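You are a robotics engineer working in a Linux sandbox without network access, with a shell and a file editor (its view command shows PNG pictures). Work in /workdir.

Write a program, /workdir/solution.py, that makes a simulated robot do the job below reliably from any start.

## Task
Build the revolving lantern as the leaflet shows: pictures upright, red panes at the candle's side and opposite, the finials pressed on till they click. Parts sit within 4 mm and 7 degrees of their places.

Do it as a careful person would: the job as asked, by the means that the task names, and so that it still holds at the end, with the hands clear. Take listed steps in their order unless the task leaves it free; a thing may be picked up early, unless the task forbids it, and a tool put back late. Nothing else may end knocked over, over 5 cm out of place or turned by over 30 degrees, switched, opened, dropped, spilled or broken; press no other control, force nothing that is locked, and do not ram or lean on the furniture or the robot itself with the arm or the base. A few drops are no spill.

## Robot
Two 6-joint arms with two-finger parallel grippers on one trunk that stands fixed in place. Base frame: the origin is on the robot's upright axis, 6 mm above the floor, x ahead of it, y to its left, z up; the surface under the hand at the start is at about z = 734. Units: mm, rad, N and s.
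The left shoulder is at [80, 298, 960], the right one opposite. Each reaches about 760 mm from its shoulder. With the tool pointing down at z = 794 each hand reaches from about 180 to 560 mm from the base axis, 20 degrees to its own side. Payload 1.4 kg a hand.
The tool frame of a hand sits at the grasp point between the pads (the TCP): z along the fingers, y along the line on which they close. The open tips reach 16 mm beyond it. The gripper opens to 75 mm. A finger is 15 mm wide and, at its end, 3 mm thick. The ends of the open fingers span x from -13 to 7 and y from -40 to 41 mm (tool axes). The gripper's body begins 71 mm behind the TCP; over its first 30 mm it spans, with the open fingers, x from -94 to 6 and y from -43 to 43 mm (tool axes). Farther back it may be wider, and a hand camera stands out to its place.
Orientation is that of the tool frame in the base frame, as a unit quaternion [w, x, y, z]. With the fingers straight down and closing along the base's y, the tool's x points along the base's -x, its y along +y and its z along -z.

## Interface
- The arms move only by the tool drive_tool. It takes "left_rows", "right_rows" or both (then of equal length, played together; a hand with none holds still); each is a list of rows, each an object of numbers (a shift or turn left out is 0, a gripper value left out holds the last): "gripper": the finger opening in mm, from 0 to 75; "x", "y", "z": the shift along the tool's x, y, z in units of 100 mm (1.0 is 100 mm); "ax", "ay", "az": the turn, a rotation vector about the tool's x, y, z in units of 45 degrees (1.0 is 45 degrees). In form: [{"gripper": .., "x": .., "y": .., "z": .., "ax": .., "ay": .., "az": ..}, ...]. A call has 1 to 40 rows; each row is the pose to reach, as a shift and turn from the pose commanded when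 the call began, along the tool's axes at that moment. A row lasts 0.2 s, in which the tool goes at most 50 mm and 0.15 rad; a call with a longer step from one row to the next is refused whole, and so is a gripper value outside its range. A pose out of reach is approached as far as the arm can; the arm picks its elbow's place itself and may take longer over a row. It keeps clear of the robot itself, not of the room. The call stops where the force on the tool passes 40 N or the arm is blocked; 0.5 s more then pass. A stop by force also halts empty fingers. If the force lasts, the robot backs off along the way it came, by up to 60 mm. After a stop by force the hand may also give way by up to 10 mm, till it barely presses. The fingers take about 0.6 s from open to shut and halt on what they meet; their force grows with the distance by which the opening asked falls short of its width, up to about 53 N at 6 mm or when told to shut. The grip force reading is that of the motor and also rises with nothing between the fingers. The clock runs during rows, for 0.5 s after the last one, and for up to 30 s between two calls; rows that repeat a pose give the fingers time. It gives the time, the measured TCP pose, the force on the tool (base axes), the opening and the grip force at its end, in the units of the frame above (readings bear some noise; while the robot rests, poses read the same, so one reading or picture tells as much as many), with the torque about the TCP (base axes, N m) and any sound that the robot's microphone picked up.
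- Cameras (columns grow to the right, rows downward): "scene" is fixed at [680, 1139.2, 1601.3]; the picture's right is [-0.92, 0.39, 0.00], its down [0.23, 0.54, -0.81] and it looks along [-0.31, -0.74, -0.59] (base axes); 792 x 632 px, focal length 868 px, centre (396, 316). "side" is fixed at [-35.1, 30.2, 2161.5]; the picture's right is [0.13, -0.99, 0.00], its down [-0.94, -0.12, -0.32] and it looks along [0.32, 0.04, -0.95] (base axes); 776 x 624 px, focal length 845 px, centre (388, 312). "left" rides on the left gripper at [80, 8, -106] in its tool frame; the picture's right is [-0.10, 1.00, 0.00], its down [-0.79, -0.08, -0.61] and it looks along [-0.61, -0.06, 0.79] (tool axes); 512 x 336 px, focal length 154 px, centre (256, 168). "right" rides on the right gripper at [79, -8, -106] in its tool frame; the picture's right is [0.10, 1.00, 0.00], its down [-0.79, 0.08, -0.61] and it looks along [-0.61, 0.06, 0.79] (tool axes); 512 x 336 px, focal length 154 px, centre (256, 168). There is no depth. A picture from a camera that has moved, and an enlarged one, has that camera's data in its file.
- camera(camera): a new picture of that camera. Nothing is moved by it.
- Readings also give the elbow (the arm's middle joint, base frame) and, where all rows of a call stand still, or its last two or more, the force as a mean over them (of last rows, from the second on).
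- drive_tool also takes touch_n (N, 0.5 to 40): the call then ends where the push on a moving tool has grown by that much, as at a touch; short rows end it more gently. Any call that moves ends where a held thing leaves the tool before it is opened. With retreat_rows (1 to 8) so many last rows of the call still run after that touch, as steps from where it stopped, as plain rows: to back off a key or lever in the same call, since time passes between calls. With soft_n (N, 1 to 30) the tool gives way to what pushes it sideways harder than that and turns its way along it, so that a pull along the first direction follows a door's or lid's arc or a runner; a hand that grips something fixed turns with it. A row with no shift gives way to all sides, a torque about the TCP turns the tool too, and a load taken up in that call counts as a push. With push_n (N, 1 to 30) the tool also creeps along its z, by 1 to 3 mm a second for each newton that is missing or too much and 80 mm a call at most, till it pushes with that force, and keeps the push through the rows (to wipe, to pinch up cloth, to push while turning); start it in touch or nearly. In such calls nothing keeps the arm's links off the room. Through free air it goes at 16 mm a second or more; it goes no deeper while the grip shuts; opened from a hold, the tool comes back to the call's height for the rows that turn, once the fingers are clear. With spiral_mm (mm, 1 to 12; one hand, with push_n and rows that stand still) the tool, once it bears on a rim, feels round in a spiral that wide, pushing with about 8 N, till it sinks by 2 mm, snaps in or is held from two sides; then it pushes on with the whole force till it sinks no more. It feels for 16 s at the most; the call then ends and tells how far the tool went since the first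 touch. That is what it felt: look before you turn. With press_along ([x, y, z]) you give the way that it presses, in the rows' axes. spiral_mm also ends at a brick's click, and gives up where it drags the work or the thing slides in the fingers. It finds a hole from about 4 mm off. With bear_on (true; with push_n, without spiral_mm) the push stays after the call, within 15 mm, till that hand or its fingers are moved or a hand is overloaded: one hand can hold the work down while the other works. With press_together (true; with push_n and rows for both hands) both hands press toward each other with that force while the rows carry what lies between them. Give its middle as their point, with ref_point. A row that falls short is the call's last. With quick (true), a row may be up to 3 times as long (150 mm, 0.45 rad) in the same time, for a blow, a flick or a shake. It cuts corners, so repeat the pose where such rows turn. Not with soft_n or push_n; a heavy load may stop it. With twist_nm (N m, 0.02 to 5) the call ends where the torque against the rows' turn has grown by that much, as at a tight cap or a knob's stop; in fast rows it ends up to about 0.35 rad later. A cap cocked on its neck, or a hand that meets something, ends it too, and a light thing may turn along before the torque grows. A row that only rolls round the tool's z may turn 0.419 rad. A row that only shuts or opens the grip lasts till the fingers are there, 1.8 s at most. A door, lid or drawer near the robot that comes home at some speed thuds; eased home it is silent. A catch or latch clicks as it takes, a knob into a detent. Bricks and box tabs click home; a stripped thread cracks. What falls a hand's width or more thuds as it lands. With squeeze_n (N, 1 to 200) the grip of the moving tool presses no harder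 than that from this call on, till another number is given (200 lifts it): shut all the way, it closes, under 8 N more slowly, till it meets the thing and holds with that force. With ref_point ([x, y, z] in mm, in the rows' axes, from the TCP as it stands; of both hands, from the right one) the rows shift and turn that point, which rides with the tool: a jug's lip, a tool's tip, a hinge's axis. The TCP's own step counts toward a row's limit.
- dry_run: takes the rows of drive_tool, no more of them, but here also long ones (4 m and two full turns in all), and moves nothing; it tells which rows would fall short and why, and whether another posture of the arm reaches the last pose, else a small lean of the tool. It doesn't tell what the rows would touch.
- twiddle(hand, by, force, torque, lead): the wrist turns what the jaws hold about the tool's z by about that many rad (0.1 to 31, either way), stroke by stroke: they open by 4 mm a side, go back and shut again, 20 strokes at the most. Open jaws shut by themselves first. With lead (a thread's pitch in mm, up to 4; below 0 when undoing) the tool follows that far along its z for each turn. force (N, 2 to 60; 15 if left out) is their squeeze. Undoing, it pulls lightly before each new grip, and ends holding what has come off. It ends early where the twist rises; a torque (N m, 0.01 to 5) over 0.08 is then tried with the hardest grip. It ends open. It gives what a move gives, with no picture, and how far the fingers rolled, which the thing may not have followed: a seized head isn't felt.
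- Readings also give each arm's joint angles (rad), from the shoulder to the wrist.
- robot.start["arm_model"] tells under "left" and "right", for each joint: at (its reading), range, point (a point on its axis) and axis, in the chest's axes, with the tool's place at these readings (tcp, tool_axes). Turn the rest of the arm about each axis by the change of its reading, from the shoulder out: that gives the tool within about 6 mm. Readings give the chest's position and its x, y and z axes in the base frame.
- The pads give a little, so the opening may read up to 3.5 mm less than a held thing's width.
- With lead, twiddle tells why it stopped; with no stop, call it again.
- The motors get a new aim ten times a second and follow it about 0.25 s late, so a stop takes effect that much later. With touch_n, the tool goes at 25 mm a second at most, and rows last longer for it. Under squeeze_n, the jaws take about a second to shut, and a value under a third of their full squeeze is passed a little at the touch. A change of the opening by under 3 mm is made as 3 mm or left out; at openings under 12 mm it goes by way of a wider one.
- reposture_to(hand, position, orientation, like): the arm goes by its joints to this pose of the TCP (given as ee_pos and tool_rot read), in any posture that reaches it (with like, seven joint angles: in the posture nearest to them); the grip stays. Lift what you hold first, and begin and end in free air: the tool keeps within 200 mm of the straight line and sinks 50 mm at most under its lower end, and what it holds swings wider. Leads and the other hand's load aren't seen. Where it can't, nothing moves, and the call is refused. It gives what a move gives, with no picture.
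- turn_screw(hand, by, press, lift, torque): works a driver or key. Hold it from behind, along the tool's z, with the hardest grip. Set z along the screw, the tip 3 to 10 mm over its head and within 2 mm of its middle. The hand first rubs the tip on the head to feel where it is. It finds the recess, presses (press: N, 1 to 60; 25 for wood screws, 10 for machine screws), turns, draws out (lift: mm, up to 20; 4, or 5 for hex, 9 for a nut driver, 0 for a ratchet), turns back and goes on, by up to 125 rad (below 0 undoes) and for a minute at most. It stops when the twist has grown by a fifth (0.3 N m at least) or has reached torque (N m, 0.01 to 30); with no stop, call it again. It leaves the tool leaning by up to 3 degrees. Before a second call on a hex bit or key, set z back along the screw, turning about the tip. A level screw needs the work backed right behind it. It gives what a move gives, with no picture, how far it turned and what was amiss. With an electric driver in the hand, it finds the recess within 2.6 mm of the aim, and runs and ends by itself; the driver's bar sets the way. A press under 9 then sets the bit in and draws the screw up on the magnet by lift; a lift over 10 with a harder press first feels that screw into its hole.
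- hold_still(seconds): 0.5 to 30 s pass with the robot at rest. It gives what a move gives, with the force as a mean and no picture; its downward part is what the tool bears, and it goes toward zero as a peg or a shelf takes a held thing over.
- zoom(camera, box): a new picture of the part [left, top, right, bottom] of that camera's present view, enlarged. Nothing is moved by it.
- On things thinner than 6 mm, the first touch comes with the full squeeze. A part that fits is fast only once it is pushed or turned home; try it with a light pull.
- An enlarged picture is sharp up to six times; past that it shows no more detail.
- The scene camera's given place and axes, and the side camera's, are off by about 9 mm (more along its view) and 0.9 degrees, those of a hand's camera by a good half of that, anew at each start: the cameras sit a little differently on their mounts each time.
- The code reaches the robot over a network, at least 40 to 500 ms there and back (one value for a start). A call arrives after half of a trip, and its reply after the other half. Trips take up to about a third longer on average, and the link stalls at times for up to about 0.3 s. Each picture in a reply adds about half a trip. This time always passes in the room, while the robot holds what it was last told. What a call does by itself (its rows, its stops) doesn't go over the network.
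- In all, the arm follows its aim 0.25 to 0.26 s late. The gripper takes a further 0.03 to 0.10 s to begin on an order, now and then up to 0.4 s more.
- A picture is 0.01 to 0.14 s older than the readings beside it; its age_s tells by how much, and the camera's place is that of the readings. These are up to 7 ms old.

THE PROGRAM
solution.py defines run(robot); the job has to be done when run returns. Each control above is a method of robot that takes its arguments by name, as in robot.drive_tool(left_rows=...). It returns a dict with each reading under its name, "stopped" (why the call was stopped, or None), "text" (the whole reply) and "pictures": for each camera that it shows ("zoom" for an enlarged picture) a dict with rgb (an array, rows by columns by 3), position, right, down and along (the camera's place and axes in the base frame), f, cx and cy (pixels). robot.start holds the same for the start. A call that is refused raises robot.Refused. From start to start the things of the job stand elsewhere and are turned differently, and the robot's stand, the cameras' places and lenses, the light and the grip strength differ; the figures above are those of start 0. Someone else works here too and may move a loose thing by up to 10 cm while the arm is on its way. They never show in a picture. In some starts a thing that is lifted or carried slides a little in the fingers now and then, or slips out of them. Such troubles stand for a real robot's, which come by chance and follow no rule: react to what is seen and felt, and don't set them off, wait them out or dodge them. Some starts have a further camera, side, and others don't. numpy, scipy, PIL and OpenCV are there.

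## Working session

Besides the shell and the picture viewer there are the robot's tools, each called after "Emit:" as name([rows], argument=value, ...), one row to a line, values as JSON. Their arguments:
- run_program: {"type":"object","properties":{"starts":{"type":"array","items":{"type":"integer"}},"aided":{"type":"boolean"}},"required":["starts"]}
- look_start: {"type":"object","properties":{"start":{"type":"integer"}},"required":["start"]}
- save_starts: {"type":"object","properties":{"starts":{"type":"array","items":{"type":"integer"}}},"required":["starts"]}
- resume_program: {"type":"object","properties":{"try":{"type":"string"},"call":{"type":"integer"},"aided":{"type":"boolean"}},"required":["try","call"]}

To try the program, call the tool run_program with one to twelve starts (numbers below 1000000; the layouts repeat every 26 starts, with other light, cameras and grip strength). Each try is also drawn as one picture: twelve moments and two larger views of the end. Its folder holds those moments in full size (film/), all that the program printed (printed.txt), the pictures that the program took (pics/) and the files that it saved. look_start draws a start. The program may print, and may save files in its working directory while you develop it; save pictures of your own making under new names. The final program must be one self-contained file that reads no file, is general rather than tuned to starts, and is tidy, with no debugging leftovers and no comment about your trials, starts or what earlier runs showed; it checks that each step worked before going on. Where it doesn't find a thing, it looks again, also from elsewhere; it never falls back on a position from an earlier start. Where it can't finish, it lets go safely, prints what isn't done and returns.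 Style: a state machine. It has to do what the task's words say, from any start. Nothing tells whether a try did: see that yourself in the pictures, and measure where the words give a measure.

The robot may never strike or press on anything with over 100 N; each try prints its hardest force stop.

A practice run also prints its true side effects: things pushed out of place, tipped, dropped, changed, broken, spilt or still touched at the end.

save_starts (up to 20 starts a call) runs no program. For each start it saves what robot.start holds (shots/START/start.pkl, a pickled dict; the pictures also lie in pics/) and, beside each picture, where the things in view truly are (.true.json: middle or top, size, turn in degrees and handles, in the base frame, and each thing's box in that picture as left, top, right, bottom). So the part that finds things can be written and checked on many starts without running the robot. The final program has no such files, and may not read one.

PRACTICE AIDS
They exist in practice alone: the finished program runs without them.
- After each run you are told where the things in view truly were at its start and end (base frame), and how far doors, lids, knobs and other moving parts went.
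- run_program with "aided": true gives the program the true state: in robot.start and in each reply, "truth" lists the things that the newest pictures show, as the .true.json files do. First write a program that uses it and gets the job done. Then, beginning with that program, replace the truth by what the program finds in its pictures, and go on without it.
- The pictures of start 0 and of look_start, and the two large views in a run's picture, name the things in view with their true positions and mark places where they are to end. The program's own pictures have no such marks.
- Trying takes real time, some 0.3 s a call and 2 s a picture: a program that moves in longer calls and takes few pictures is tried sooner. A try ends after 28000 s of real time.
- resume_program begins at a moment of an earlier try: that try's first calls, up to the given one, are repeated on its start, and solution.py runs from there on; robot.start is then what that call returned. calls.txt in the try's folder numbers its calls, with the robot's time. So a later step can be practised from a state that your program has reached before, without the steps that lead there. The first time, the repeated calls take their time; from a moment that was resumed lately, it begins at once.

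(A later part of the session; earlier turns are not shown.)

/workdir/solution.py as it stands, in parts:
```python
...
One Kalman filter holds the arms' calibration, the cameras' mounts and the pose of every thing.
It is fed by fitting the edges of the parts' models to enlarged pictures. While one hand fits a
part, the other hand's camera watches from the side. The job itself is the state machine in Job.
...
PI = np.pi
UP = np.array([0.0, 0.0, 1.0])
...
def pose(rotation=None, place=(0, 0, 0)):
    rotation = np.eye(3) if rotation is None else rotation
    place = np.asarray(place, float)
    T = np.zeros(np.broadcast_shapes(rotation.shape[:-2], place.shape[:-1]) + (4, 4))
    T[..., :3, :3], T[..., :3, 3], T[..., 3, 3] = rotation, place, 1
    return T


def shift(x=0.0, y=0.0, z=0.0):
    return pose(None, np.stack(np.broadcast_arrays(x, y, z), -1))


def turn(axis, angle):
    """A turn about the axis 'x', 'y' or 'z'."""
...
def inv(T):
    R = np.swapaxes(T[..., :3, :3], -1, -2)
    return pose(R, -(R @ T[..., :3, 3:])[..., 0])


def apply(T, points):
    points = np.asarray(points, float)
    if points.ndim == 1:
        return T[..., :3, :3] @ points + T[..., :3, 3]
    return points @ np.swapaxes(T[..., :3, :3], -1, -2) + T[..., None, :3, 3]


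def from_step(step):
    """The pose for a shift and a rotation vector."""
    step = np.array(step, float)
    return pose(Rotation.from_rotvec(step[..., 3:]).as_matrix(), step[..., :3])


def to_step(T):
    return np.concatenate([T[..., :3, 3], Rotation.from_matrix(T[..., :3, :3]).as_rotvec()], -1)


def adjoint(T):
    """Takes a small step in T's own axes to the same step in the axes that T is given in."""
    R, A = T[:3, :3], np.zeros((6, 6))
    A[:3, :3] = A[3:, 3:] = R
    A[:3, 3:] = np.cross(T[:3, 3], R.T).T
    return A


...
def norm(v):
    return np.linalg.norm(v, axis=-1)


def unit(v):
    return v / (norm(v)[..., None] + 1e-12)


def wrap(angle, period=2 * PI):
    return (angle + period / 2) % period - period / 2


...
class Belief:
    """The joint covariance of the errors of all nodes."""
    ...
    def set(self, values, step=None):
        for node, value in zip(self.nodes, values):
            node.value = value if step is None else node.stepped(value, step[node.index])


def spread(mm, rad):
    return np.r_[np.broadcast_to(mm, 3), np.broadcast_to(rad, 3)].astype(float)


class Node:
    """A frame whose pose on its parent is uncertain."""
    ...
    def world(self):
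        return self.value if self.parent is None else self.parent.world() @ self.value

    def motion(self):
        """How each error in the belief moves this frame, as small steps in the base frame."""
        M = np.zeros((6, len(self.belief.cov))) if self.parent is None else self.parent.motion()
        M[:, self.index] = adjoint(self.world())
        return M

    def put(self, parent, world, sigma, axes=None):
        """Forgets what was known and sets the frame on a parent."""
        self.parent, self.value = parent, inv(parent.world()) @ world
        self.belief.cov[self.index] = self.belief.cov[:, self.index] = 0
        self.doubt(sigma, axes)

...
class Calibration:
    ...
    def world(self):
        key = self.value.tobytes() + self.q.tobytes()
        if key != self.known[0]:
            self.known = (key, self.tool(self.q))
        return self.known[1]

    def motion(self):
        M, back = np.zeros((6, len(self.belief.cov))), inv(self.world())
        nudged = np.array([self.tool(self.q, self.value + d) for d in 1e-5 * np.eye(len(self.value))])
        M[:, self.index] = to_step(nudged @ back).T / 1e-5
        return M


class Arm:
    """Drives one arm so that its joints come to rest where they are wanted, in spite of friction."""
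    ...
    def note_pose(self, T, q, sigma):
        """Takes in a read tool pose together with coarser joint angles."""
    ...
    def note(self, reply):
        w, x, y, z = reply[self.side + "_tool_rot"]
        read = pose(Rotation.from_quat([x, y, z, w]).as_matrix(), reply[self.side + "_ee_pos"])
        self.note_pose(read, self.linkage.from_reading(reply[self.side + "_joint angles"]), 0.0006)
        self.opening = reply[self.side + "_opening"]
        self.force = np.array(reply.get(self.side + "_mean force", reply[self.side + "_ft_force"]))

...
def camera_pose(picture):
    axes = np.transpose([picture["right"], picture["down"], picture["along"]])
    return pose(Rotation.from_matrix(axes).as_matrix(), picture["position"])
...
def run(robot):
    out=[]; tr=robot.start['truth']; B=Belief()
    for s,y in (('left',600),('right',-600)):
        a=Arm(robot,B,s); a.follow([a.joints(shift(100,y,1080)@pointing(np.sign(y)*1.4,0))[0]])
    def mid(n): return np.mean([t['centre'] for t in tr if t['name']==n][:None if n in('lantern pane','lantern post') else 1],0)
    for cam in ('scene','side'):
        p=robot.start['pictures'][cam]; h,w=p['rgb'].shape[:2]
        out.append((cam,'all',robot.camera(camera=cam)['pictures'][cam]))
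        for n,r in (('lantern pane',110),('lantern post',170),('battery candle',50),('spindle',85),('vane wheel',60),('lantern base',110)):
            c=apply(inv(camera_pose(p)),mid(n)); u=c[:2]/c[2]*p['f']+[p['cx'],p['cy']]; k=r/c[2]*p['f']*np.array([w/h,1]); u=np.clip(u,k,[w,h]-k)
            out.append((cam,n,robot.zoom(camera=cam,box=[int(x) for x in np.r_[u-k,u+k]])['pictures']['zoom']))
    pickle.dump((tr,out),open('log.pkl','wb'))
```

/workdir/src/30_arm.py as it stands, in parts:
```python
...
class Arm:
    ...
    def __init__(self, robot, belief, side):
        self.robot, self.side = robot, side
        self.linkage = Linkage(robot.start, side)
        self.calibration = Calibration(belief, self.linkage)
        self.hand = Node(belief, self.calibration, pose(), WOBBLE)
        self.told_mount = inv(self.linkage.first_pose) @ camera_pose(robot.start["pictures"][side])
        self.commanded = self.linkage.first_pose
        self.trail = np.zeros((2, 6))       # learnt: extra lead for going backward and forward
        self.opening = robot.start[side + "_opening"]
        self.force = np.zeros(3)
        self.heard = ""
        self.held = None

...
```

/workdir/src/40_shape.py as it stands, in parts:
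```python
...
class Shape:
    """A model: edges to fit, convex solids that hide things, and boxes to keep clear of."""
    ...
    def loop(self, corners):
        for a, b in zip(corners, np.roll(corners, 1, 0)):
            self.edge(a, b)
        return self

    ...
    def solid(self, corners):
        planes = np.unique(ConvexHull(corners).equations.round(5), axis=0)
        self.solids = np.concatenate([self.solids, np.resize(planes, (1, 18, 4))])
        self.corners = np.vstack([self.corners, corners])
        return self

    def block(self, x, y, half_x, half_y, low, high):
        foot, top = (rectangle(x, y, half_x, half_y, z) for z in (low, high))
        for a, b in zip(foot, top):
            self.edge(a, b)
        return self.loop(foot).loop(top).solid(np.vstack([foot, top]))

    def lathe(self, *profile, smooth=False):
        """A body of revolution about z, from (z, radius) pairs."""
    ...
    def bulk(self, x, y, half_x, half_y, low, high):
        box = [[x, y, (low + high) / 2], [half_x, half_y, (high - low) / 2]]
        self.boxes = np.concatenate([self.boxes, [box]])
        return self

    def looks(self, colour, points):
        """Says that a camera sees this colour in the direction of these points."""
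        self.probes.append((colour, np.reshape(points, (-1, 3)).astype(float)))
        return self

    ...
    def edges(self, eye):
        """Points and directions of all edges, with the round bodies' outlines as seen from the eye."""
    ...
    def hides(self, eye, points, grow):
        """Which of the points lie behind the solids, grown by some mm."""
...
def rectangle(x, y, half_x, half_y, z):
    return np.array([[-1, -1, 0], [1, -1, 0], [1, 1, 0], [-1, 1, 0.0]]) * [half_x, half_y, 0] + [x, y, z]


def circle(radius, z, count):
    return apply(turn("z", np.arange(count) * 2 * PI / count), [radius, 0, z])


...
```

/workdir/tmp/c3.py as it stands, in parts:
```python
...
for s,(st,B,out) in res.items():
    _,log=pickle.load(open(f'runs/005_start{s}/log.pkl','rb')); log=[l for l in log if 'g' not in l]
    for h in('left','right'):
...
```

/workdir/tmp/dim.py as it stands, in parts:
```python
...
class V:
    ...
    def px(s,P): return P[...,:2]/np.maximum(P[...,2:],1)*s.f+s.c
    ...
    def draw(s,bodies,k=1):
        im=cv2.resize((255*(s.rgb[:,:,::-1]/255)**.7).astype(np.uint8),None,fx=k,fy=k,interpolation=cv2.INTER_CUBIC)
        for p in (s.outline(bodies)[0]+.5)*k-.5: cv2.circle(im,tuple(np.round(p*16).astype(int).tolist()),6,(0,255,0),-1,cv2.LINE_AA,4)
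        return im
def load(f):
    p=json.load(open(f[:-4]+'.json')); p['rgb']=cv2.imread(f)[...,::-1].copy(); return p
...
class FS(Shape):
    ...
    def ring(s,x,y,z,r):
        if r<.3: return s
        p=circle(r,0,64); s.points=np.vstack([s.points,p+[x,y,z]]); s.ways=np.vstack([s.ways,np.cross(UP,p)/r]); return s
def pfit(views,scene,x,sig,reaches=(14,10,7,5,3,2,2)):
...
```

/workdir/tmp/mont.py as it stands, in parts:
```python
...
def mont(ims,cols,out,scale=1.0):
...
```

View /workdir/tmp/a.png

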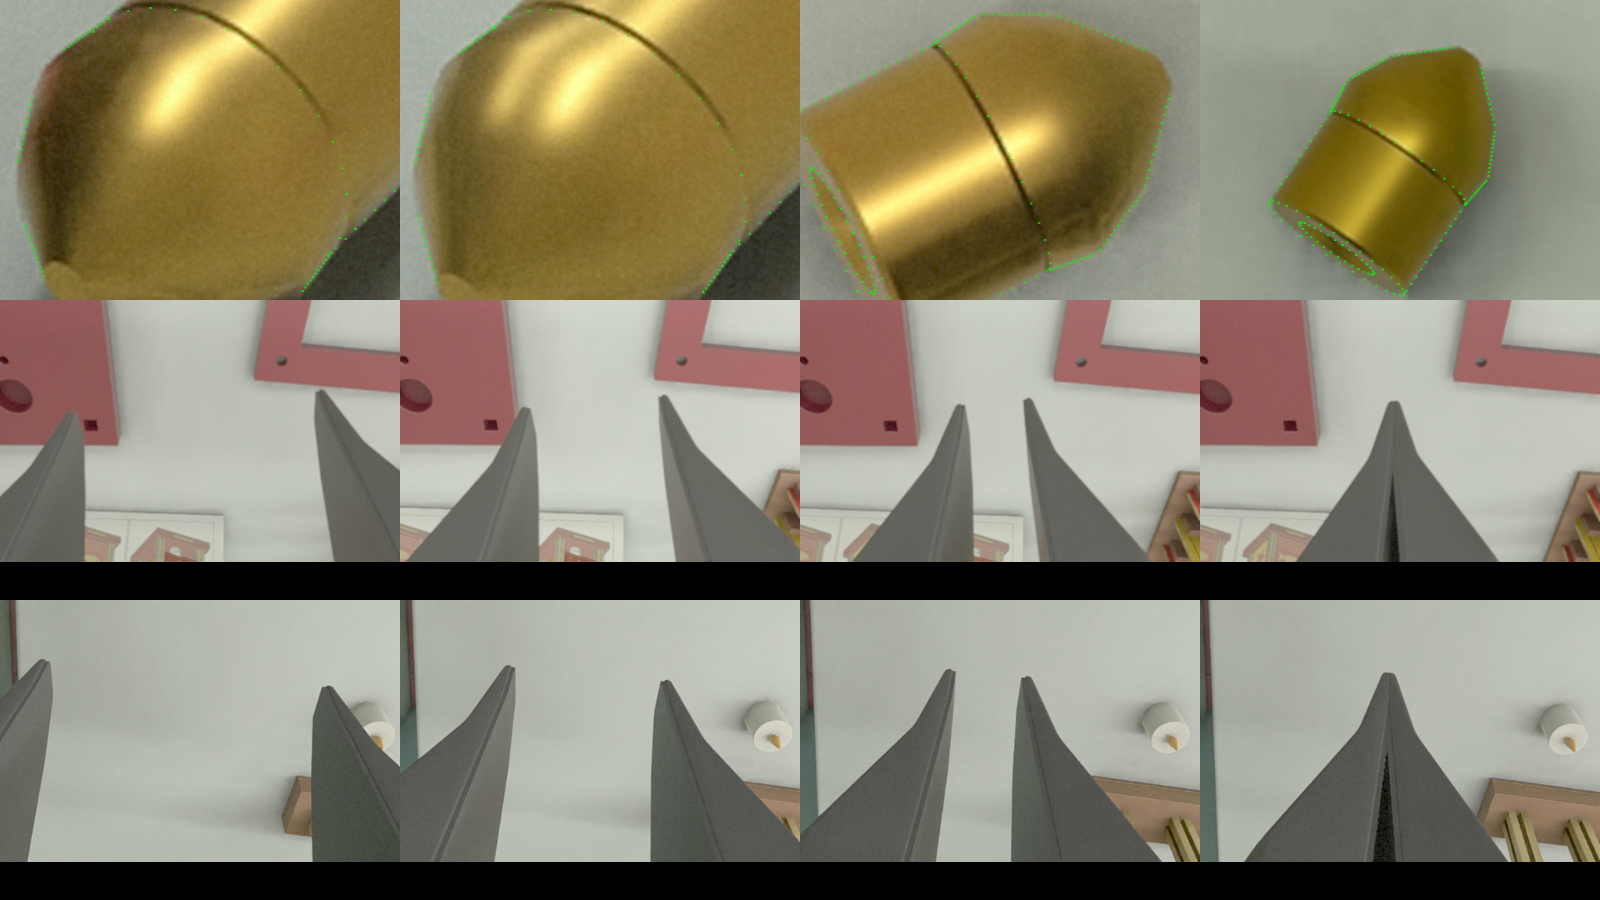

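```bash
cd /workdir
cat > src/45_parts.py <<'E'


# ---------------------------------------------------------------- the parts, each standing on z = 0

QUARTERS = turn("z", np.arange(4) * PI / 2)
CORNERS = apply(QUARTERS, [56, 56, 0])[:, :2]
WELL = (0, -30)


def around(radius, z=0.0, count=12):
    return circle(radius, z, count)


def round_rectangle(half_x, half_y, z):
    corners = rectangle(0, 0, half_x, half_y, z)
    return np.vstack(np.linspace(corners, np.roll(corners, 1, 0), 5)[:-1])


def on_axis(low, high, count):
    return np.outer(np.linspace(low, high, count), UP)


def base_shape():
    shape = Shape().block(0, 0, 76, 76, 0, 20).ring(*WELL, 20, 14.9).ring(0, 0, 20, 3.6).bulk(0, 0, 76, 76, 0, 20)
    for x, y in CORNERS:
        shape.loop(rectangle(x, y, 5.55, 5.55, 20))
    return shape.looks("red", round_rectangle(69, 69, 20)).looks("red", round_rectangle(25, 12, 20))


def frame_shape():
    shape = Shape()
    for x, y in CORNERS:
        shape.ring(x, y, 10, 4.2).ring(x, y, 0, 4.2)
    for half, z in itertools.product((44, 74), (0, 10)):
        shape.loop(rectangle(0, 0, half, half, z))
    for bar in (59, 0, 15, 74), (-59, 0, 15, 74), (0, 59, 74, 15), (0, -59, 74, 15):
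        shape.solid(np.vstack([rectangle(*bar, 0), rectangle(*bar, 10)])).bulk(*bar, 0, 10)
    return shape.looks("red", round_rectangle(67, 67, 10)).looks("red", round_rectangle(50, 50, 10)).looks(
        "grey", round_rectangle(28, 28, 0))


def post_shape():
    shape = Shape().block(0, 0, 5, 5, 0.3, 14).lathe((138, 3.5), (159.5, 3.5), (161, 2), smooth=True).ring(0, 0, 160.4, 2.8)
    for x, y in CORNERS / 10:
        shape.block(x, y, 3.3, 3.3, 14, 138)
    shape.solid(np.vstack([rectangle(0, 0, 5, 5, z) for z in (14, 138)]))
    return shape.bulk(0, 0, 9, 9, 0, 138).bulk(0, 0, 4, 4, 138, 161).looks("warm", on_axis(22, 134, 12))


def spindle_shape():
    shape = Shape().lathe((0.3, 2.6), (1.2, 3), (14, 3), (14, 9), (26, 9), (30, 3), (93, 3), (93, 6.5), (96, 6.5), (96, 3))
    shape.lathe((96, 3), (132.6, 3), (137, 1), smooth=True).ring(0, 0, 137, 1)
    return shape.bulk(0, 0, 9, 9, 0, 30).bulk(0, 0, 5, 5, 30, 137).looks("warm", on_axis(18, 130, 14))


def pane_shape():
    shape = Shape().block(0, 0, 50.6, 1.5, 0, 122).bulk(0, 0, 50.5, 1.5, 0, 122)
    for y in -1.5, 1.5:
        shape.loop(rectangle(0, 61, 43.9, 55.3, y)[:, [0, 2, 1]])
    return shape.looks("vivid", round_rectangle(40, 42, 0)[:, [0, 2, 1]] + 72 * UP)


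def candle_shape():
    shape = Shape().lathe((0, 14), (29, 14)).lathe((29, 2), (33, 3.5), (46, 0.4), smooth=True)
    shape.bulk(0, 0, 13, 13, 0, 29).bulk(0, 0, 3, 3, 29, 46)
    return shape.looks("warm", on_axis(32, 39, 3)).looks("grey", around(11, 22))


def wheel_shape():
    shape = Shape().lathe((0, 35.5), (40.7, 35.5)).lathe((40.7, 7.4), (66, 7.4)).ring(0, 0, 66, 3.6)
    shape.bulk(0, 0, 34, 34, 0, 43).bulk(0, 0, 7, 7, 43, 66)
    return shape.looks("red", on_axis(47, 61, 4)).looks("grey", around(28, 30)).looks("patterned", around(30, 38))


def finial_shape():
    shape = Shape().lathe((0, 9), (12, 9)).lathe((12, 9), (16, 9.5), (21, 7), (26, 2), smooth=True)
    shape.ring(0, 0, 0, 5).ring(0, 0, 26, 2).bulk(0, 0, 9, 9, 0, 25)
    return shape.looks("warm", [*around(5, 4, 4), *around(5, 15, 4), 21 * UP])


def post_rack_shape():
    shape = Shape().block(0, 0, 135, 25, 0, 22).bulk(0, 0, 135, 25, 0, 22)
    return shape.looks("wood", round_rectangle(128, 18, 22))


def pane_rack_shape():
    shape = Shape().block(0, 0, 60, 70, 0, 8).bulk(0, 0, 60, 70, 0, 8)
    for y in PANE_SLOTS:
        shape.block(0, y - 5.6, 45, 3.2, 8, 31.3).block(0, y + 5.6, 45, 3.2, 8, 31.3).bulk(0, y, 45, 9, 8, 31.3)
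    return shape.looks("wood", round_rectangle(54, 64, 8))


def finger_shape():
    """One finger in the tool's axes, its pad in the plane y = 0 and its back toward +y."""
    tip, knee, root = [6.5, 3, 16], [6.5, 7, -10], [6.5, 24, -66]
    pad = [[6.5, 0, 16], [-6.5, 0, 16], [-52, 0, -38], [-70, 0, -66], [6.5, 0, -66]]
    shape = Shape().edge(tip, knee).edge(knee, root).edge(pad[0], pad[1]).edge(pad[1], pad[2]).edge(pad[0], tip)
    shape.solid([*pad, tip, knee, [-6.5, 3, 16]]).solid([knee, root, [6.5, 0, -10], *pad[2:], [-70, 10, -66]])
    return shape


POST_SLOTS = (-55, 0, 55, 110)
PANE_SLOTS = (-54, -18, 18, 54)
E
cat > src/50_view.py <<'E'


# ---------------------------------------------------------------- pictures

def ramp(value, low, high):
    return np.clip((value - low) / (high - low), 0, 1)


class View:
    """One picture. Points are given in the camera's axes."""

    def __init__(self, picture, camera):
        self.camera, self.rgb, self.f = camera, picture["rgb"].astype(np.float32), picture["f"]
        self.centre = np.array([picture["cx"], picture["cy"]]) - 0.5
        self.size = np.array(self.rgb.shape[1::-1])
        self.light = cv2.GaussianBlur((self.rgb / 255) ** 2.2, (0, 0), 0.7)

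    def pixels(self, points):
        return points[..., :2] / np.maximum(points[..., 2:], 1) * self.f + self.centre

    def shows(self, points):
        pixels = self.pixels(points)
        return (points[..., 2] > 15) & (pixels > 2).all(-1) & (pixels < self.size - 3).all(-1)

    def at(self, image, points):
        u, v = np.moveaxis(np.clip(self.pixels(points) + 0.5, 0, self.size - 1).astype(int), -1, 0)
        return image[v, u]

    @functools.cached_property
    def colours(self):
        """How well each pixel fits each named colour, from 0 to 1."""
        even = cv2.GaussianBlur(self.rgb, (0, 0), 0.6) / self.camera.white.astype(np.float32)
        hue, chroma, value = np.moveaxis(cv2.cvtColor(even, cv2.COLOR_RGB2HSV), -1, 0)
        hue, chroma = wrap(hue, 360), chroma * value / (value + 0.04)
        tinted = ramp(chroma, 0.12, 0.26) * ramp(hue, -60, -45) * ramp(hue, 75, 62)
        contrast = cv2.morphologyEx(value, cv2.MORPH_GRADIENT, np.ones((int(self.f / 70) + 3,) * 2))
        return {"red": tinted * ramp(hue, 30, 18), "warm": tinted * ramp(hue, 8, 22), "wood": tinted * ramp(hue, -5, 8),
                "vivid": tinted * ramp(chroma, 0.25, 0.45), "grey": ramp(chroma, 0.3, 0.15),
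                "patterned": ramp(contrast, 0.05, 0.2)}

    @functools.cached_property
    def lines(self):
        """At half size, for eight directions: how clearly an edge with that normal runs near by."""
        small = cv2.pyrDown(self.rgb)
        gx, gy = (cv2.Sobel(small, -1, *order) / 8 for order in ((1, 0), (0, 1)))
        xx, xy, yy = (gx * gx).sum(2), (gx * gy).sum(2), (gy * gy).sum(2)
        maps = []
        for angle in np.arange(8) * PI / 4:
            facing = np.maximum((xx - yy) * np.cos(angle) + 2 * xy * np.sin(angle), 0) / (xx + yy + 8)
            edge = cv2.dilate((facing ** 2).astype(np.float32), np.ones((2, 2)))
            maps.append(cv2.GaussianBlur(edge, (0, 0), 1.0) - 0.7 * cv2.blur(edge, (25, 25)))
        return maps

    def normals(self, points, ways):
        along = unit(self.pixels(points + 0.1 * ways) - self.pixels(points))
        return along[:, ::-1] * [-1, 1]

    def crossings(self, pixels, normals, reach):
        """Where edges cross the normals, within reach pixels, and their strengths."""
        offsets = np.arange(-reach - 2, reach + 3.0)
        places = pixels[:, None] + offsets[:, None] * normals[:, None]
        aside = (normals[:, ::-1] * [-1.5, 1.5])[:, None]
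        light = sum(cv2.remap(self.light, (places + k * aside).astype(np.float32), None, cv2.INTER_LINEAR,
                              borderMode=cv2.BORDER_REPLICATE) for k in (-1, 0, 1)) / 3
        slope = norm(light[:, 2:] - light[:, :-2])
        before, peak, after = slope[:, :-2], slope[:, 1:-1], slope[:, 2:]
        grey = light ** (1 / 2.2) * 255
        strength = norm(grey[:, 3:-1] - grey[:, 1:-3]) / 2
        fine = np.clip((before - after) / 2 / np.minimum(before - 2 * peak + after, -1e-6), -0.5, 0.5)
        return offsets[2:-2] + fine, np.where((peak >= before) & (peak > after) & (strength > self.grain), strength, 0)

    @functools.cached_property
    def grain(self):
        grey = self.light[::4] ** (1 / 2.2) * 255
        return 0.6 + 1.6 * np.quantile(norm(grey[:, 2:] - grey[:, :-2]) / 2, 0.4)


class Camera(Node):
    """A camera on a hand, or a fixed one."""

    def __init__(self, robot, belief, name, arm=None):
        self.robot, self.name, self.arm = robot, name, arm
        picture = robot.start["pictures"][name]
        if arm:
            super().__init__(belief, arm.hand, arm.told_mount, spread([3.5, 3.5, 7], 0.006))
        else:
            super().__init__(belief, None, camera_pose(picture), spread([7, 7, 14], 0.012))
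        self.whole = View(picture, self)
        self.white = np.ones(3)

    def take(self, box=None):
        """A new picture, enlarged to the box if one is given."""
        if box is None:
            picture = self.robot.camera(camera=self.name)["pictures"][self.name]
        else:
            picture = self.robot.zoom(camera=self.name, box=box)["pictures"]["zoom"]
        if self.arm:
            self.arm.note_pose(camera_pose(picture) @ inv(self.arm.told_mount), self.arm.q, 0.0015)
        return View(picture, self)

    def take_of(self, places, margin):
        """A picture that holds the places (base frame), with margin mm around them."""
        points, size = apply(inv(self.world()), places), self.whole.size
        pixels = np.clip(self.whole.pixels(points), 0, size)
        pad = margin * self.whole.f / np.maximum(points[:, 2:], 40)
        low, high = np.maximum((pixels - pad).min(0), 0), np.minimum((pixels + pad).max(0), size)
        half = size * np.clip(((high - low) / size).max(), 1 / 6, 1) / 2
        middle = np.clip((low + high) / 2, half, size - half)
        return self.take([int(round(x)) for x in np.r_[middle - half, middle + half]])


class Match:
    """The pose at which rigidly joined shapes best fit a picture, near an expected pose.

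    bodies are (shape, pose) pairs in the group's own axes; screen tells which points (camera axes)
    other things hide; cov is the covariance of the expected pose, as a step in its own axes.
    """

    def __init__(self, view, bodies, screen, expected, cov):
        self.view, self.bodies, self.screen, self.expected = view, bodies, screen, expected
        self.cov = cov + np.diag(spread(0.02, 1e-4) ** 2)
        self.pose, self.support, self.surprise, self.information = expected, 0.0, 0.0, np.zeros((6, 6))
        points, ways = self.outline(expected)
        self.count = len(points)
        if self.count >= 12:
            fits = [self.refine(*start) for start in self.starts(points, ways)]
            self.support, self.surprise, self.pose, self.information = max(fits, key=lambda f: f[0] - f[1] / 300)

    def outline(self, T):
        """Visible edge points, some pixels apart, and their directions."""
        view, eye, points, ways = self.view, inv(T)[:3, 3], [], []
        for shape, X in self.bodies:
            stride = max(1, int(2.5 * apply(T @ X, shape.middle)[2] / view.f / Shape.STEP))
            p, w = (part[::stride] for part in shape.edges(apply(inv(X), eye)))
            points.append(apply(X, p))
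            ways.append(w @ X[:3, :3].T)
        points, ways = np.vstack(points), np.vstack(ways)
        seen = apply(T, points)
        steps = norm(view.pixels(seen + ways @ T[:3, :3].T) - view.pixels(seen)) * seen[:, 2] / view.f
        kept = view.shows(seen) & (np.diff(np.cumsum(np.clip(steps, 0, 2)) // 2, prepend=0) > 0)
        for shape, X in self.bodies:
            kept[kept] = ~shape.hides(apply(inv(X), eye), apply(inv(X), points[kept]), -0.12)
        kept[kept] = ~self.screen(seen[kept])
        return points[kept], ways[kept]

    def probes(self, T):
        """The visible colour probes, as (colour, points) pairs."""
        for shape, X in self.bodies:
            for colour, points in shape.probes:
                seen = apply(T @ X, points)
                kept = self.view.shows(seen) & ~self.screen(seen)
                if kept.sum() >= 2:
                    yield colour, apply(X, points[kept])

    def colour(self):
        """How well the colours agree at the found pose."""
        return np.mean([self.view.at(self.view.colours[colour], apply(self.pose, points)).mean()
                        for colour, points in self.probes(self.pose)] or [1.0])

    def rates(self, T, points, directions):
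        """Pixels that the points move in the picture's directions, for each part of a step."""
        seen = apply(T, points)
        rows = np.c_[directions, -(directions * seen[:, :2]).sum(1) / seen[:, 2]] * self.view.f / seen[:, 2:] @ T[:3, :3]
        return np.c_[rows, np.cross(points, rows)]

    def starts(self, points, ways):
        """Poses to refine: likely ones, each slid over the picture to where it fits best."""
        view, T, cov = self.view, self.expected, self.cov
        J = self.rates(T, points, view.normals(apply(T, points), ways @ T[:3, :3].T))
        doubt = np.sqrt(((J @ cov) * J).sum(1).mean())
        if doubt < 2.5:
            return [(T, 2 + 2.5 * doubt)]
        middle = points.mean(0)
        sliding = self.rates(T, np.array([middle, middle]), np.eye(2))
        slide_cov = sliding @ cov @ sliding.T + np.eye(2)
        gain = cov @ sliding.T @ np.linalg.inv(slide_cov)
        steps = np.random.default_rng(0).normal(size=(30, 6)) @ np.linalg.cholesky(cov).T
        steps = np.vstack([np.zeros(6), 1.2 * (steps - steps @ (gain @ sliding).T)])
        rest = np.sqrt(np.mean((steps @ J.T) ** 2))
        radius = int(min(2 * np.sqrt(np.trace(slide_cov)) + 2, 90))
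        slides = np.stack(np.meshgrid(*[2.0 * np.arange(-radius, radius + 1)] * 2), -1)
        unlikely = ((slides @ np.linalg.inv(slide_cov)) * slides).sum(-1) / 250
        few, probes, found = slice(0, None, len(points) // 250 + 1), list(self.probes(T)), []
        lines = [np.pad(image, radius) for image in view.lines]
        colours = {name: np.pad(view.colours[name][::2, ::2], radius, mode="edge") for name, _ in probes}

        def mean(images, seen):
            cells = (np.clip(view.pixels(seen), 0, view.size - 2) / 2 + 0.5).astype(int)
            return sum(image[v:v + 2 * radius + 1, u:u + 2 * radius + 1] for image, (u, v) in zip(images, cells)) / len(cells)

        for step in steps[:int(1 + rest ** 2 / 2)]:
            X = T @ from_step(step)
            seen = apply(X, points[few])
            normals = view.normals(seen, ways[few] @ X[:3, :3].T)
            score = mean([lines[round(np.arctan2(y, x) * 8 / PI) % 8] for x, y in normals], seen) - unlikely
            score += sum(mean(itertools.repeat(colours[name]), apply(X, p)) for name, p in probes) * 0.3 / max(1, len(probes))
            wanted = view.pixels(apply(X, middle)) + slides.reshape(-1, 2)[score.argmax()]
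            for _ in range(3):
                step = step + gain @ (wanted - view.pixels(apply(T @ from_step(step), middle)))
            found.append((score.max(), T @ from_step(step)))
        return [(X, np.clip(4 + rest, 5, 12)) for _, X in sorted(found, key=lambda f: -f[0])[:3]]

    def refine(self, T, reach):
        """Draws the outline onto the nearest edges: (support, surprise, pose, information)."""
        view, prior = self.view, np.linalg.inv(self.cov)
        for turn_number, reach in enumerate([*np.geomspace(reach, 2.5, int(2 + reach / 2.5)), 2.5]):
            if turn_number % 2 == 0:
                points, ways = self.outline(T)
            if len(points) < 12:
                return 0.0, 0.0, T, np.zeros((6, 6))
            seen = apply(T, points)
            normals = view.normals(seen, ways @ T[:3, :3].T)
            offsets, strengths = view.crossings(view.pixels(seen), normals, int(reach))
            J, gone, step = self.rates(T, points, normals), to_step(inv(self.expected) @ T), np.zeros(6)
            for width in reach * np.array([0.7, 0.5, 0.35]):
                votes = strengths / (strengths + 5) * np.exp(-0.5 * ((offsets - (J @ step)[:, None]) / width) ** 2)
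                best = np.arange(len(points)), votes.argmax(1)
                variance = (width ** 2 / 3 + (0.1 * view.f / seen[:, 2]) ** 2) * (2 + len(points) / 30)
                weighted = J.T * votes[best] / variance
                information = weighted @ J
                step = np.linalg.solve(information + prior, weighted @ offsets[best] - prior @ gone)
            T = T @ from_step(step)
        slack = 0.8 + 0.2 * view.f / seen[:, 2:]
        hits = np.where(np.abs(offsets - (J @ step)[:, None]) < slack, ramp(strengths, 0, 2.5 * view.grain), 0).max(1)
        gone = to_step(inv(self.expected) @ T)
        return hits.sum() / max(len(hits), 0.6 * self.count), gone @ prior @ gone, T, information
E
cat > src/55_scene.py <<'E'


# ---------------------------------------------------------------- the scene

class Thing(Node):
    """A part, a rack or a finger. A lost thing has no known place."""

    def __init__(self, belief, name, shape):
        super().__init__(belief, None, pose(), np.zeros(6))
        self.name, self.shape, self.lost = name, shape, True

    def known(self):
        return not self.lost and (not isinstance(self.parent, Thing) or self.parent.known())

    def rides_on(self, other):
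        return self is other or isinstance(self.parent, Thing) and self.parent.rides_on(other)

    def middle(self):
        return apply(self.world(), self.shape.middle)

    def corners(self):
        return apply(self.world(), self.shape.corners)


class Scene:
    """All that is known of the robot and the things, and the ways to learn more from pictures."""

    def __init__(self, robot):
        self.belief = belief = Belief()
        self.arms = [Arm(robot, belief, side) for side in ("left", "right")]
        self.table = Node(belief, None, shift(400, 0, 740), spread([0, 0, 10], [0.002, 0.002, 0]))
        self.things = []
        for arm, other in zip(self.arms, self.arms[::-1]):
            arm.camera, arm.other = Camera(robot, belief, arm.side, arm), other
        self.fixed = [Camera(robot, belief, name) for name in ("side", "scene") if name in robot.start["pictures"]]

    def add(self, name, shape):
        self.things.append(Thing(self.belief, name, shape))
        return self.things[-1]

    def known(self):
        return [thing for thing in self.things if thing.known()]

    def screen(self, eye_pose, but=()):
        """A function that tells which points (in the eye's axes) the robot or the things hide."""
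        back = inv(eye_pose)
        bodies = [(thing.shape, inv(back @ thing.world())) for thing in self.known() if thing not in but]

        def hidden(points):
            out = np.zeros(len(points), bool)
            for shape, T in bodies:
                out |= shape.hides(T[:3, 3], apply(T, points), 0.4)
            return out
        return hidden

    def coupling(self, view, node):
        """How the belief's errors move a node before the camera, as steps in its own axes."""
        return adjoint(inv(node.world())) @ (node.motion() - view.camera.motion())

    def match(self, view, node, group=None, bodies=None):
        group = group or [node]
        bodies = bodies or [(thing.shape, inv(node.world()) @ thing.world()) for thing in group]
        A, eye = self.coupling(view, node), view.camera.world()
        return Match(view, bodies, self.screen(eye, group), inv(eye) @ node.world(), A @ self.belief.cov @ A.T)

    def accept(self, match, node, trust=1.0):
        """The Kalman update for a match."""
        belief, A = self.belief, self.coupling(match.view, node)
        cross = belief.cov @ A.T
        values, step = belief.values(), np.zeros(len(cross))
        for _ in range(3):
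            missing = to_step(inv(node.world()) @ match.view.camera.world() @ match.pose)
            step += cross @ np.linalg.solve(match.cov, missing)
            belief.set(values, step)
        jump = to_step(inv(match.expected) @ match.pose)
        bent = np.diag(spread(0.03 * norm(jump[:3]), 0.05 * norm(jump[3:])) ** 2)
        information = trust * match.information
        belief.cov -= cross @ np.linalg.solve(np.eye(6) + information @ (match.cov + bent), information) @ cross.T
        belief.cov = (belief.cov + belief.cov.T) / 2
E
cat > tmp/lib.py <<'E'
import sys,json,pickle,glob,time
sys.path+=['tmp']; from mont import mont
exec(compile(''.join(open(f).read() for f in sorted(glob.glob('src/[1-8][0-9]_*.py'))),'solution.py','exec'))
np.set_printoptions(linewidth=200,suppress=True,precision=2)
class Fake:
    def __init__(s,start): s.start=start
def overlay(view,matches,k=1):
    im=cv2.resize((255*(view.rgb[:,:,::-1]/255)**.7).astype(np.uint8),None,fx=k,fy=k)
    for m in matches:
        for T,c in ((m.expected,(255,0,0)),(m.pose,(0,255,0))):
            for p in (view.pixels(apply(T,m.outline(T)[0]))+.5)*k-.5: cv2.circle(im,tuple(np.round(p*16).astype(int).tolist()),9,c,-1,cv2.LINE_AA,4)
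    return im
E
cat > tmp/t1.py <<'E'
exec(open('tmp/lib.py').read())
mounts={}
for s in (20,5,14):
    st,log=pickle.load(open(f'runs/005_start{s}/log.pkl','rb')); S=Scene(Fake(st)); b=S.add('base',base_shape())
    t=[t for t in st['truth'] if t['name']=='lantern base'][0]; W=shift(*t['centre'])@turn('z',np.radians(t['yaw']))@shift(z=-10)
    b.put(S.table,shift(8,-8,740-W[2,3])@W@turn('z',.04),spread([15,15,.1],[.001,.001,.06])); b.lost=False
    for arm in S.arms:
        out=[];t0=time.time()
        for e in log:
            if e['h']!=arm.side or 'g' in e: continue
            arm.note(e['r']); p=e['z']['pictures']['zoom']; arm.note_pose(camera_pose(p)@inv(arm.told_mount),arm.q,.0015)
            v=View(p,arm.camera); arm.camera.white=np.ones(3)*150; m=S.match(v,b)
            out.append('%.0f/%.0f/%.1f'%(m.support*100,m.surprise,norm(to_step(inv(m.expected)@m.pose)[:3])))
            if m.support>.5: S.accept(m,b)
        print(s,arm.side,' '.join(out[:22]),'| err',to_step(inv(W)@b.world())[:3],'mount',to_step(inv(arm.told_mount)@arm.camera.value)[:3],np.sqrt(np.diag(S.belief.cov))[arm.camera.index][:3],'%.2fs'%((time.time()-t0)/len(out)))
        mounts[s,arm.side]=arm.camera.value
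pickle.dump(mounts,open('tmp/mounts.pkl','wb'))
E
OMP_NUM_THREADS=1 python3 tmp/t1.py
```

```text
20 left 78/3/7.9 88/2/6.9 100/1/1.8 100/1/0.7 100/2/1.4 97/0/0.2 97/1/0.9 86/1/1.1 99/1/0.9 100/2/0.9 99/4/1.4 91/2/1.0 85/1/0.7 85/3/1.5 86/1/0.9 88/2/0.9 95/1/0.3 97/3/1.4 95/1/0.6 96/2/1.0 99/4/1.3 100/2/0.7 | err [-2.17  1.44  1.07] mount [  0.24   0.61 -11.73] [0.85 0.89 0.86] 0.04s
20 right 86/3/2.9 91/4/12.0 84/5/2.3 97/3/1.4 97/0/0.3 93/2/0.9 100/0/0.4 96/1/0.9 97/3/1.6 94/2/0.9 100/1/0.7 98/2/0.8 98/2/1.0 96/1/0.8 97/1/0.5 89/20/3.3 89/2/0.9 87/1/0.7 95/3/1.1 90/0/0.3 94/1/0.4 93/1/0.6 | err [-1.64  1.52  0.25] mount [4.08 6.18 6.69] [0.77 0.77 0.83] 0.04s
5 left 100/3/18.4 93/3/9.4 100/2/2.3 100/1/0.2 85/1/0.8 93/1/0.8 99/1/0.6 100/4/1.8 100/1/0.7 98/1/0.7 99/1/0.8 100/0/0.3 100/1/0.6 100/0/0.3 87/1/0.6 96/1/1.0 87/0/0.2 97/0/0.5 100/1/0.7 100/1/0.5 100/0/0.2 96/1/0.7 | err [-1.05  0.09  2.08] mount [ -3.11   1.73 -10.9 ] [0.84 0.88 0.87] 0.04s
5 right 94/2/10.8 83/1/1.1 88/2/1.0 88/4/1.2 84/1/0.9 100/1/1.6 100/1/0.6 92/1/0.8 85/1/0.9 99/4/2.3 95/1/0.5 96/1/0.5 100/1/0.8 97/0/0.3 97/0/0.4 98/1/0.6 98/3/1.0 94/3/1.6 98/1/0.5 92/0/0.2 99/0/0.3 98/0/0.3 | err [-0.53 -0.28  1.33] mount [ 2.88  4.09 -2.98] [0.83 0.88 0.9 ] 0.04s
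14 left 92/2/16.5 91/3/8.8 97/1/1.4 99/1/0.7 100/1/1.1 99/0/0.4 100/0/0.2 99/1/0.4 96/1/0.6 97/1/0.5 94/0/0.5 93/1/0.5 100/0/0.2 98/0/0.4 96/1/0.8 99/0/0.4 96/1/0.5 99/3/1.4 99/4/1.4 96/0/0.3 99/0/0.3 94/0/0.1 | err [-2.25 -1.06 -1.14] mount [-1.76 -0.14 -5.9 ] [0.83 0.88 0.87] 0.04s
14 right 100/5/16.6 91/4/2.3 99/7/6.3 97/1/0.7 93/0/0.4 98/1/1.1 90/1/0.6 92/1/0.8 17/4/1.5 96/5/1.6 89/2/1.0 95/2/0.9 96/1/0.6 93/1/0.5 87/0/0.2 94/0/0.3 96/2/0.8 88/3/1.5 98/10/2.1 96/4/1.4 93/10/2.0 92/3/0.9 | err [ 3.82 -2.62 -2.68] mount [-1.96  5.45  1.37] [0.77 0.72 0.68] 0.04s
```

```bash
cd /workdir && cat > tmp/d4.py <<'E'
exec(open('tmp/dim.py').read())
np.set_printoptions(linewidth=200,suppress=True,precision=2)
mounts=pickle.load(open('tmp/mounts.pkl','rb')); views=[];info=[]
for i,(s,h) in enumerate(mounts):
    st,log=pickle.load(open(f'runs/005_start{s}/log.pkl','rb'))
    for e in log:
        if 'g' in e and e['h']==h and e['g']>10: views.append(V(e['z']['pictures']['zoom'])); info.append((i,mounts[s,h],e['r'][h+'_opening']))
def finger(d,sg):
    m=np.array([1,sg,1]); P=lambda *a:np.array(a)*m
    tip,knee,root=P(d[0],d[1],d[2]),P(d[3],d[4],d[5]),P(d[6],d[7],-40)
    a,b,c=P(d[8],0,d[9]),P(d[10],0,d[11]),P(d[12],d[13],-30)
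    return FS().edge(tip,knee).edge(knee,root).edge(a,b).edge(b,c).edge(P(d[0],0,d[2]),tip)
n=14
def scene(x): return [[(finger(x,sg),inv(X@from_step(x[n+6*i:n+6*i+6]))@shift(y=sg*g/2)) for sg in(-1,1)] for i,X,g in info]
x,sup,sd=pfit(views,scene,np.r_[6.5,3,16,6.5,7,-10,6.5,16,6.5,16,-6.5,16,-45,1,np.zeros(36)],np.r_[np.ones(n)*3,np.tile(spread(.8,.002),6)],(10,7,5,3,2,2))
print(x[:n],sup,sd[:n],'\n',x[n:].reshape(6,6)[:,:3].ravel())
mont([v.draw(b) for v,b in list(zip(views,scene(x)))[:6:2]],3,'tmp/a.png')
E
OMP_NUM_THREADS=1 python3 tmp/d4.py
```

```text
Traceback (most recent call last):
  File "/workdir/tmp/d4.py", line 15, in <module>
    x,sup,sd=pfit(views,scene,np.r_[6.5,3,16,6.5,7,-10,6.5,16,6.5,16,-6.5,16,-45,1,np.zeros(36)],np.r_[np.ones(n)*3,np.tile(spread(.8,.002),6)],(10,7,5,3,2,2))
             ~~~~^^^^^^^^^^^^^^^^^^^^^^^^^^^^^^^^^^^^^^^^^^^^^^^^^^^^^^^^^^^^^^^^^^^^^^^^^^^^^^^^^^^^^^^^^^^^^^^^^^^^^^^^^^^^^^^^^^^^^^^^^^^^^^^^^^^^^^^^^^^^^^
  File "<string>", line 44, in pfit
  File "<string>", line 530, in hides
  File "<string>", line 502, in middle
ValueError: zero-size array to reduction operation minimum which has no identity
```

View /workdir/tmp/a.png

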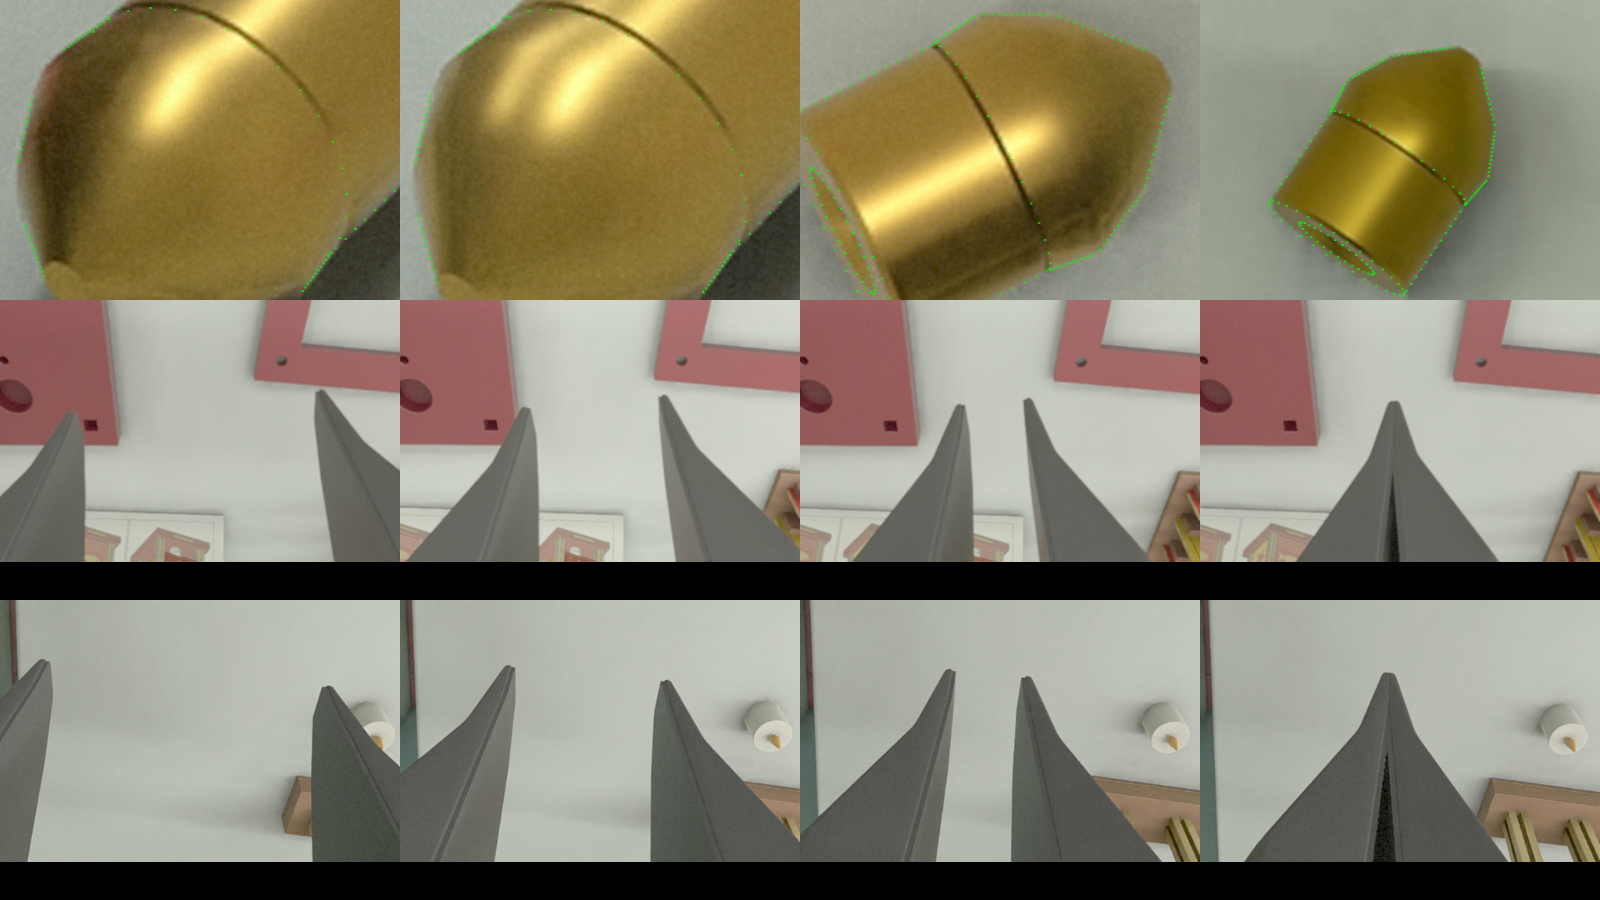

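```bash
cd /workdir && sed -i 's/return FS().edge(tip,knee)/return FS().solid(np.r_[np.eye(3),[[0,0,0]]]+500).edge(tip,knee)/' tmp/d4.py && rm tmp/a.png; OMP_NUM_THREADS=1 python3 tmp/d4.py
```

```text
[  6.03   2.88  13.51   6.12   7.68 -13.71   6.09  18.7    6.62  13.74  -7.75  12.94 -42.31   1.14] 0.9487842731505431 [0.34 0.03 0.36 0.33 0.04 0.35 0.36 0.2  3.   0.37 0.38 0.34 0.56 0.06] 
 [ 0.25 -0.45  0.62 -0.86  0.09 -0.32  0.12 -1.11  0.5   0.28 -0.32  0.98  0.54  0.4  -0.32  0.23  0.76 -0.81]
```

View /workdir/tmp/a.png

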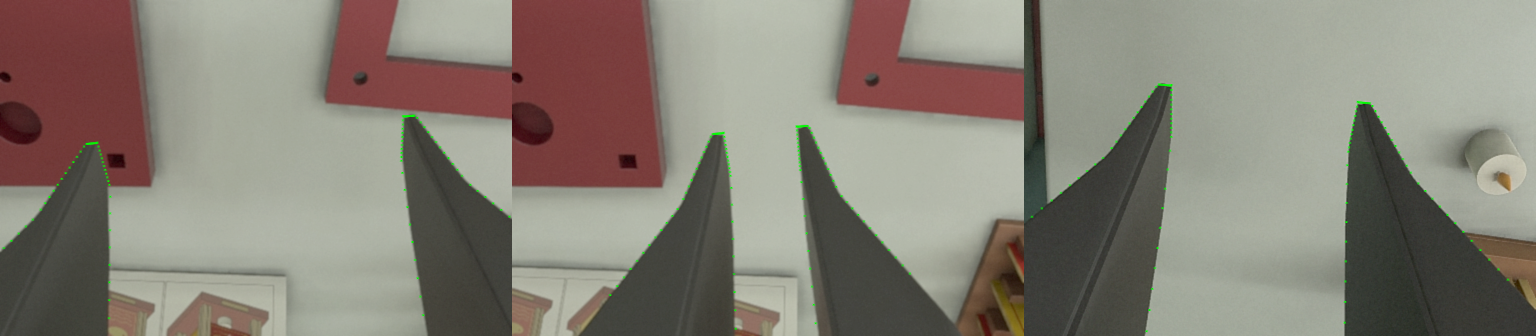

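```bash
cd /workdir && cat > tmp/d5.py <<'E'
exec(open('tmp/dim.py').read())
from scipy.optimize import least_squares
np.set_printoptions(linewidth=200,suppress=True,precision=2)
a,b=[p for c,n,p in pickle.load(open('runs/010_start5/log.pkl','rb'))[1] if n=='all']
c,d=[p for c,n,p in pickle.load(open('runs/010_start3/log.pkl','rb'))[1] if n=='all']
obs=[(a,732,{0:(210,387),1:(364,228),2:(291,95),3:(92,230)}),(d,735,{0:(229,191),1:(460,177),2:(464,18),3:(200,33)})]
def cs(x): return np.array([[0,x[0],0],[0,-x[0],0],[x[1],-x[0],x[2]],[x[1],x[0],x[2]]])
def W(x,i): return shift(x[3+3*i],x[4+3*i],obs[i][1])@turn('z',x[5+3*i])
def f(x): return np.concatenate([(V(p).px(apply(inv(camera_pose(p))@W(x,i),cs(x)))-np.array(list(o.values()))).ravel() for i,(p,z,o) in enumerate(obs)])
r=least_squares(f,[206,150,240,680,0,-.3,680,0,0]); print(r.x,r.fun)
x=r.x; L=np.hypot(x[1],x[2]); print(L)
H=cv2.getPerspectiveTransform(np.float32(list(obs[0][2].values())),np.float32([[0,L],[2*x[0],L],[2*x[0],0],[0,0]])*1.5)
cv2.imwrite('tmp/a.png',cv2.warpPerspective(a['rgb'][...,::-1],H,(int(3*x[0]),int(1.5*L))))
E
rm tmp/a.png; python3 tmp/d5.py
```

```text
[213.09 153.55 252.45 681.98 -25.96  -0.31 664.45  13.84  -0.21] [ 0.75 -3.9   1.09  5.3  -2.09 -1.65  0.25  1.44 -1.19 -0.72  1.25 -0.79  1.39  0.52 -1.43  0.63]
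295.48013682510697
```

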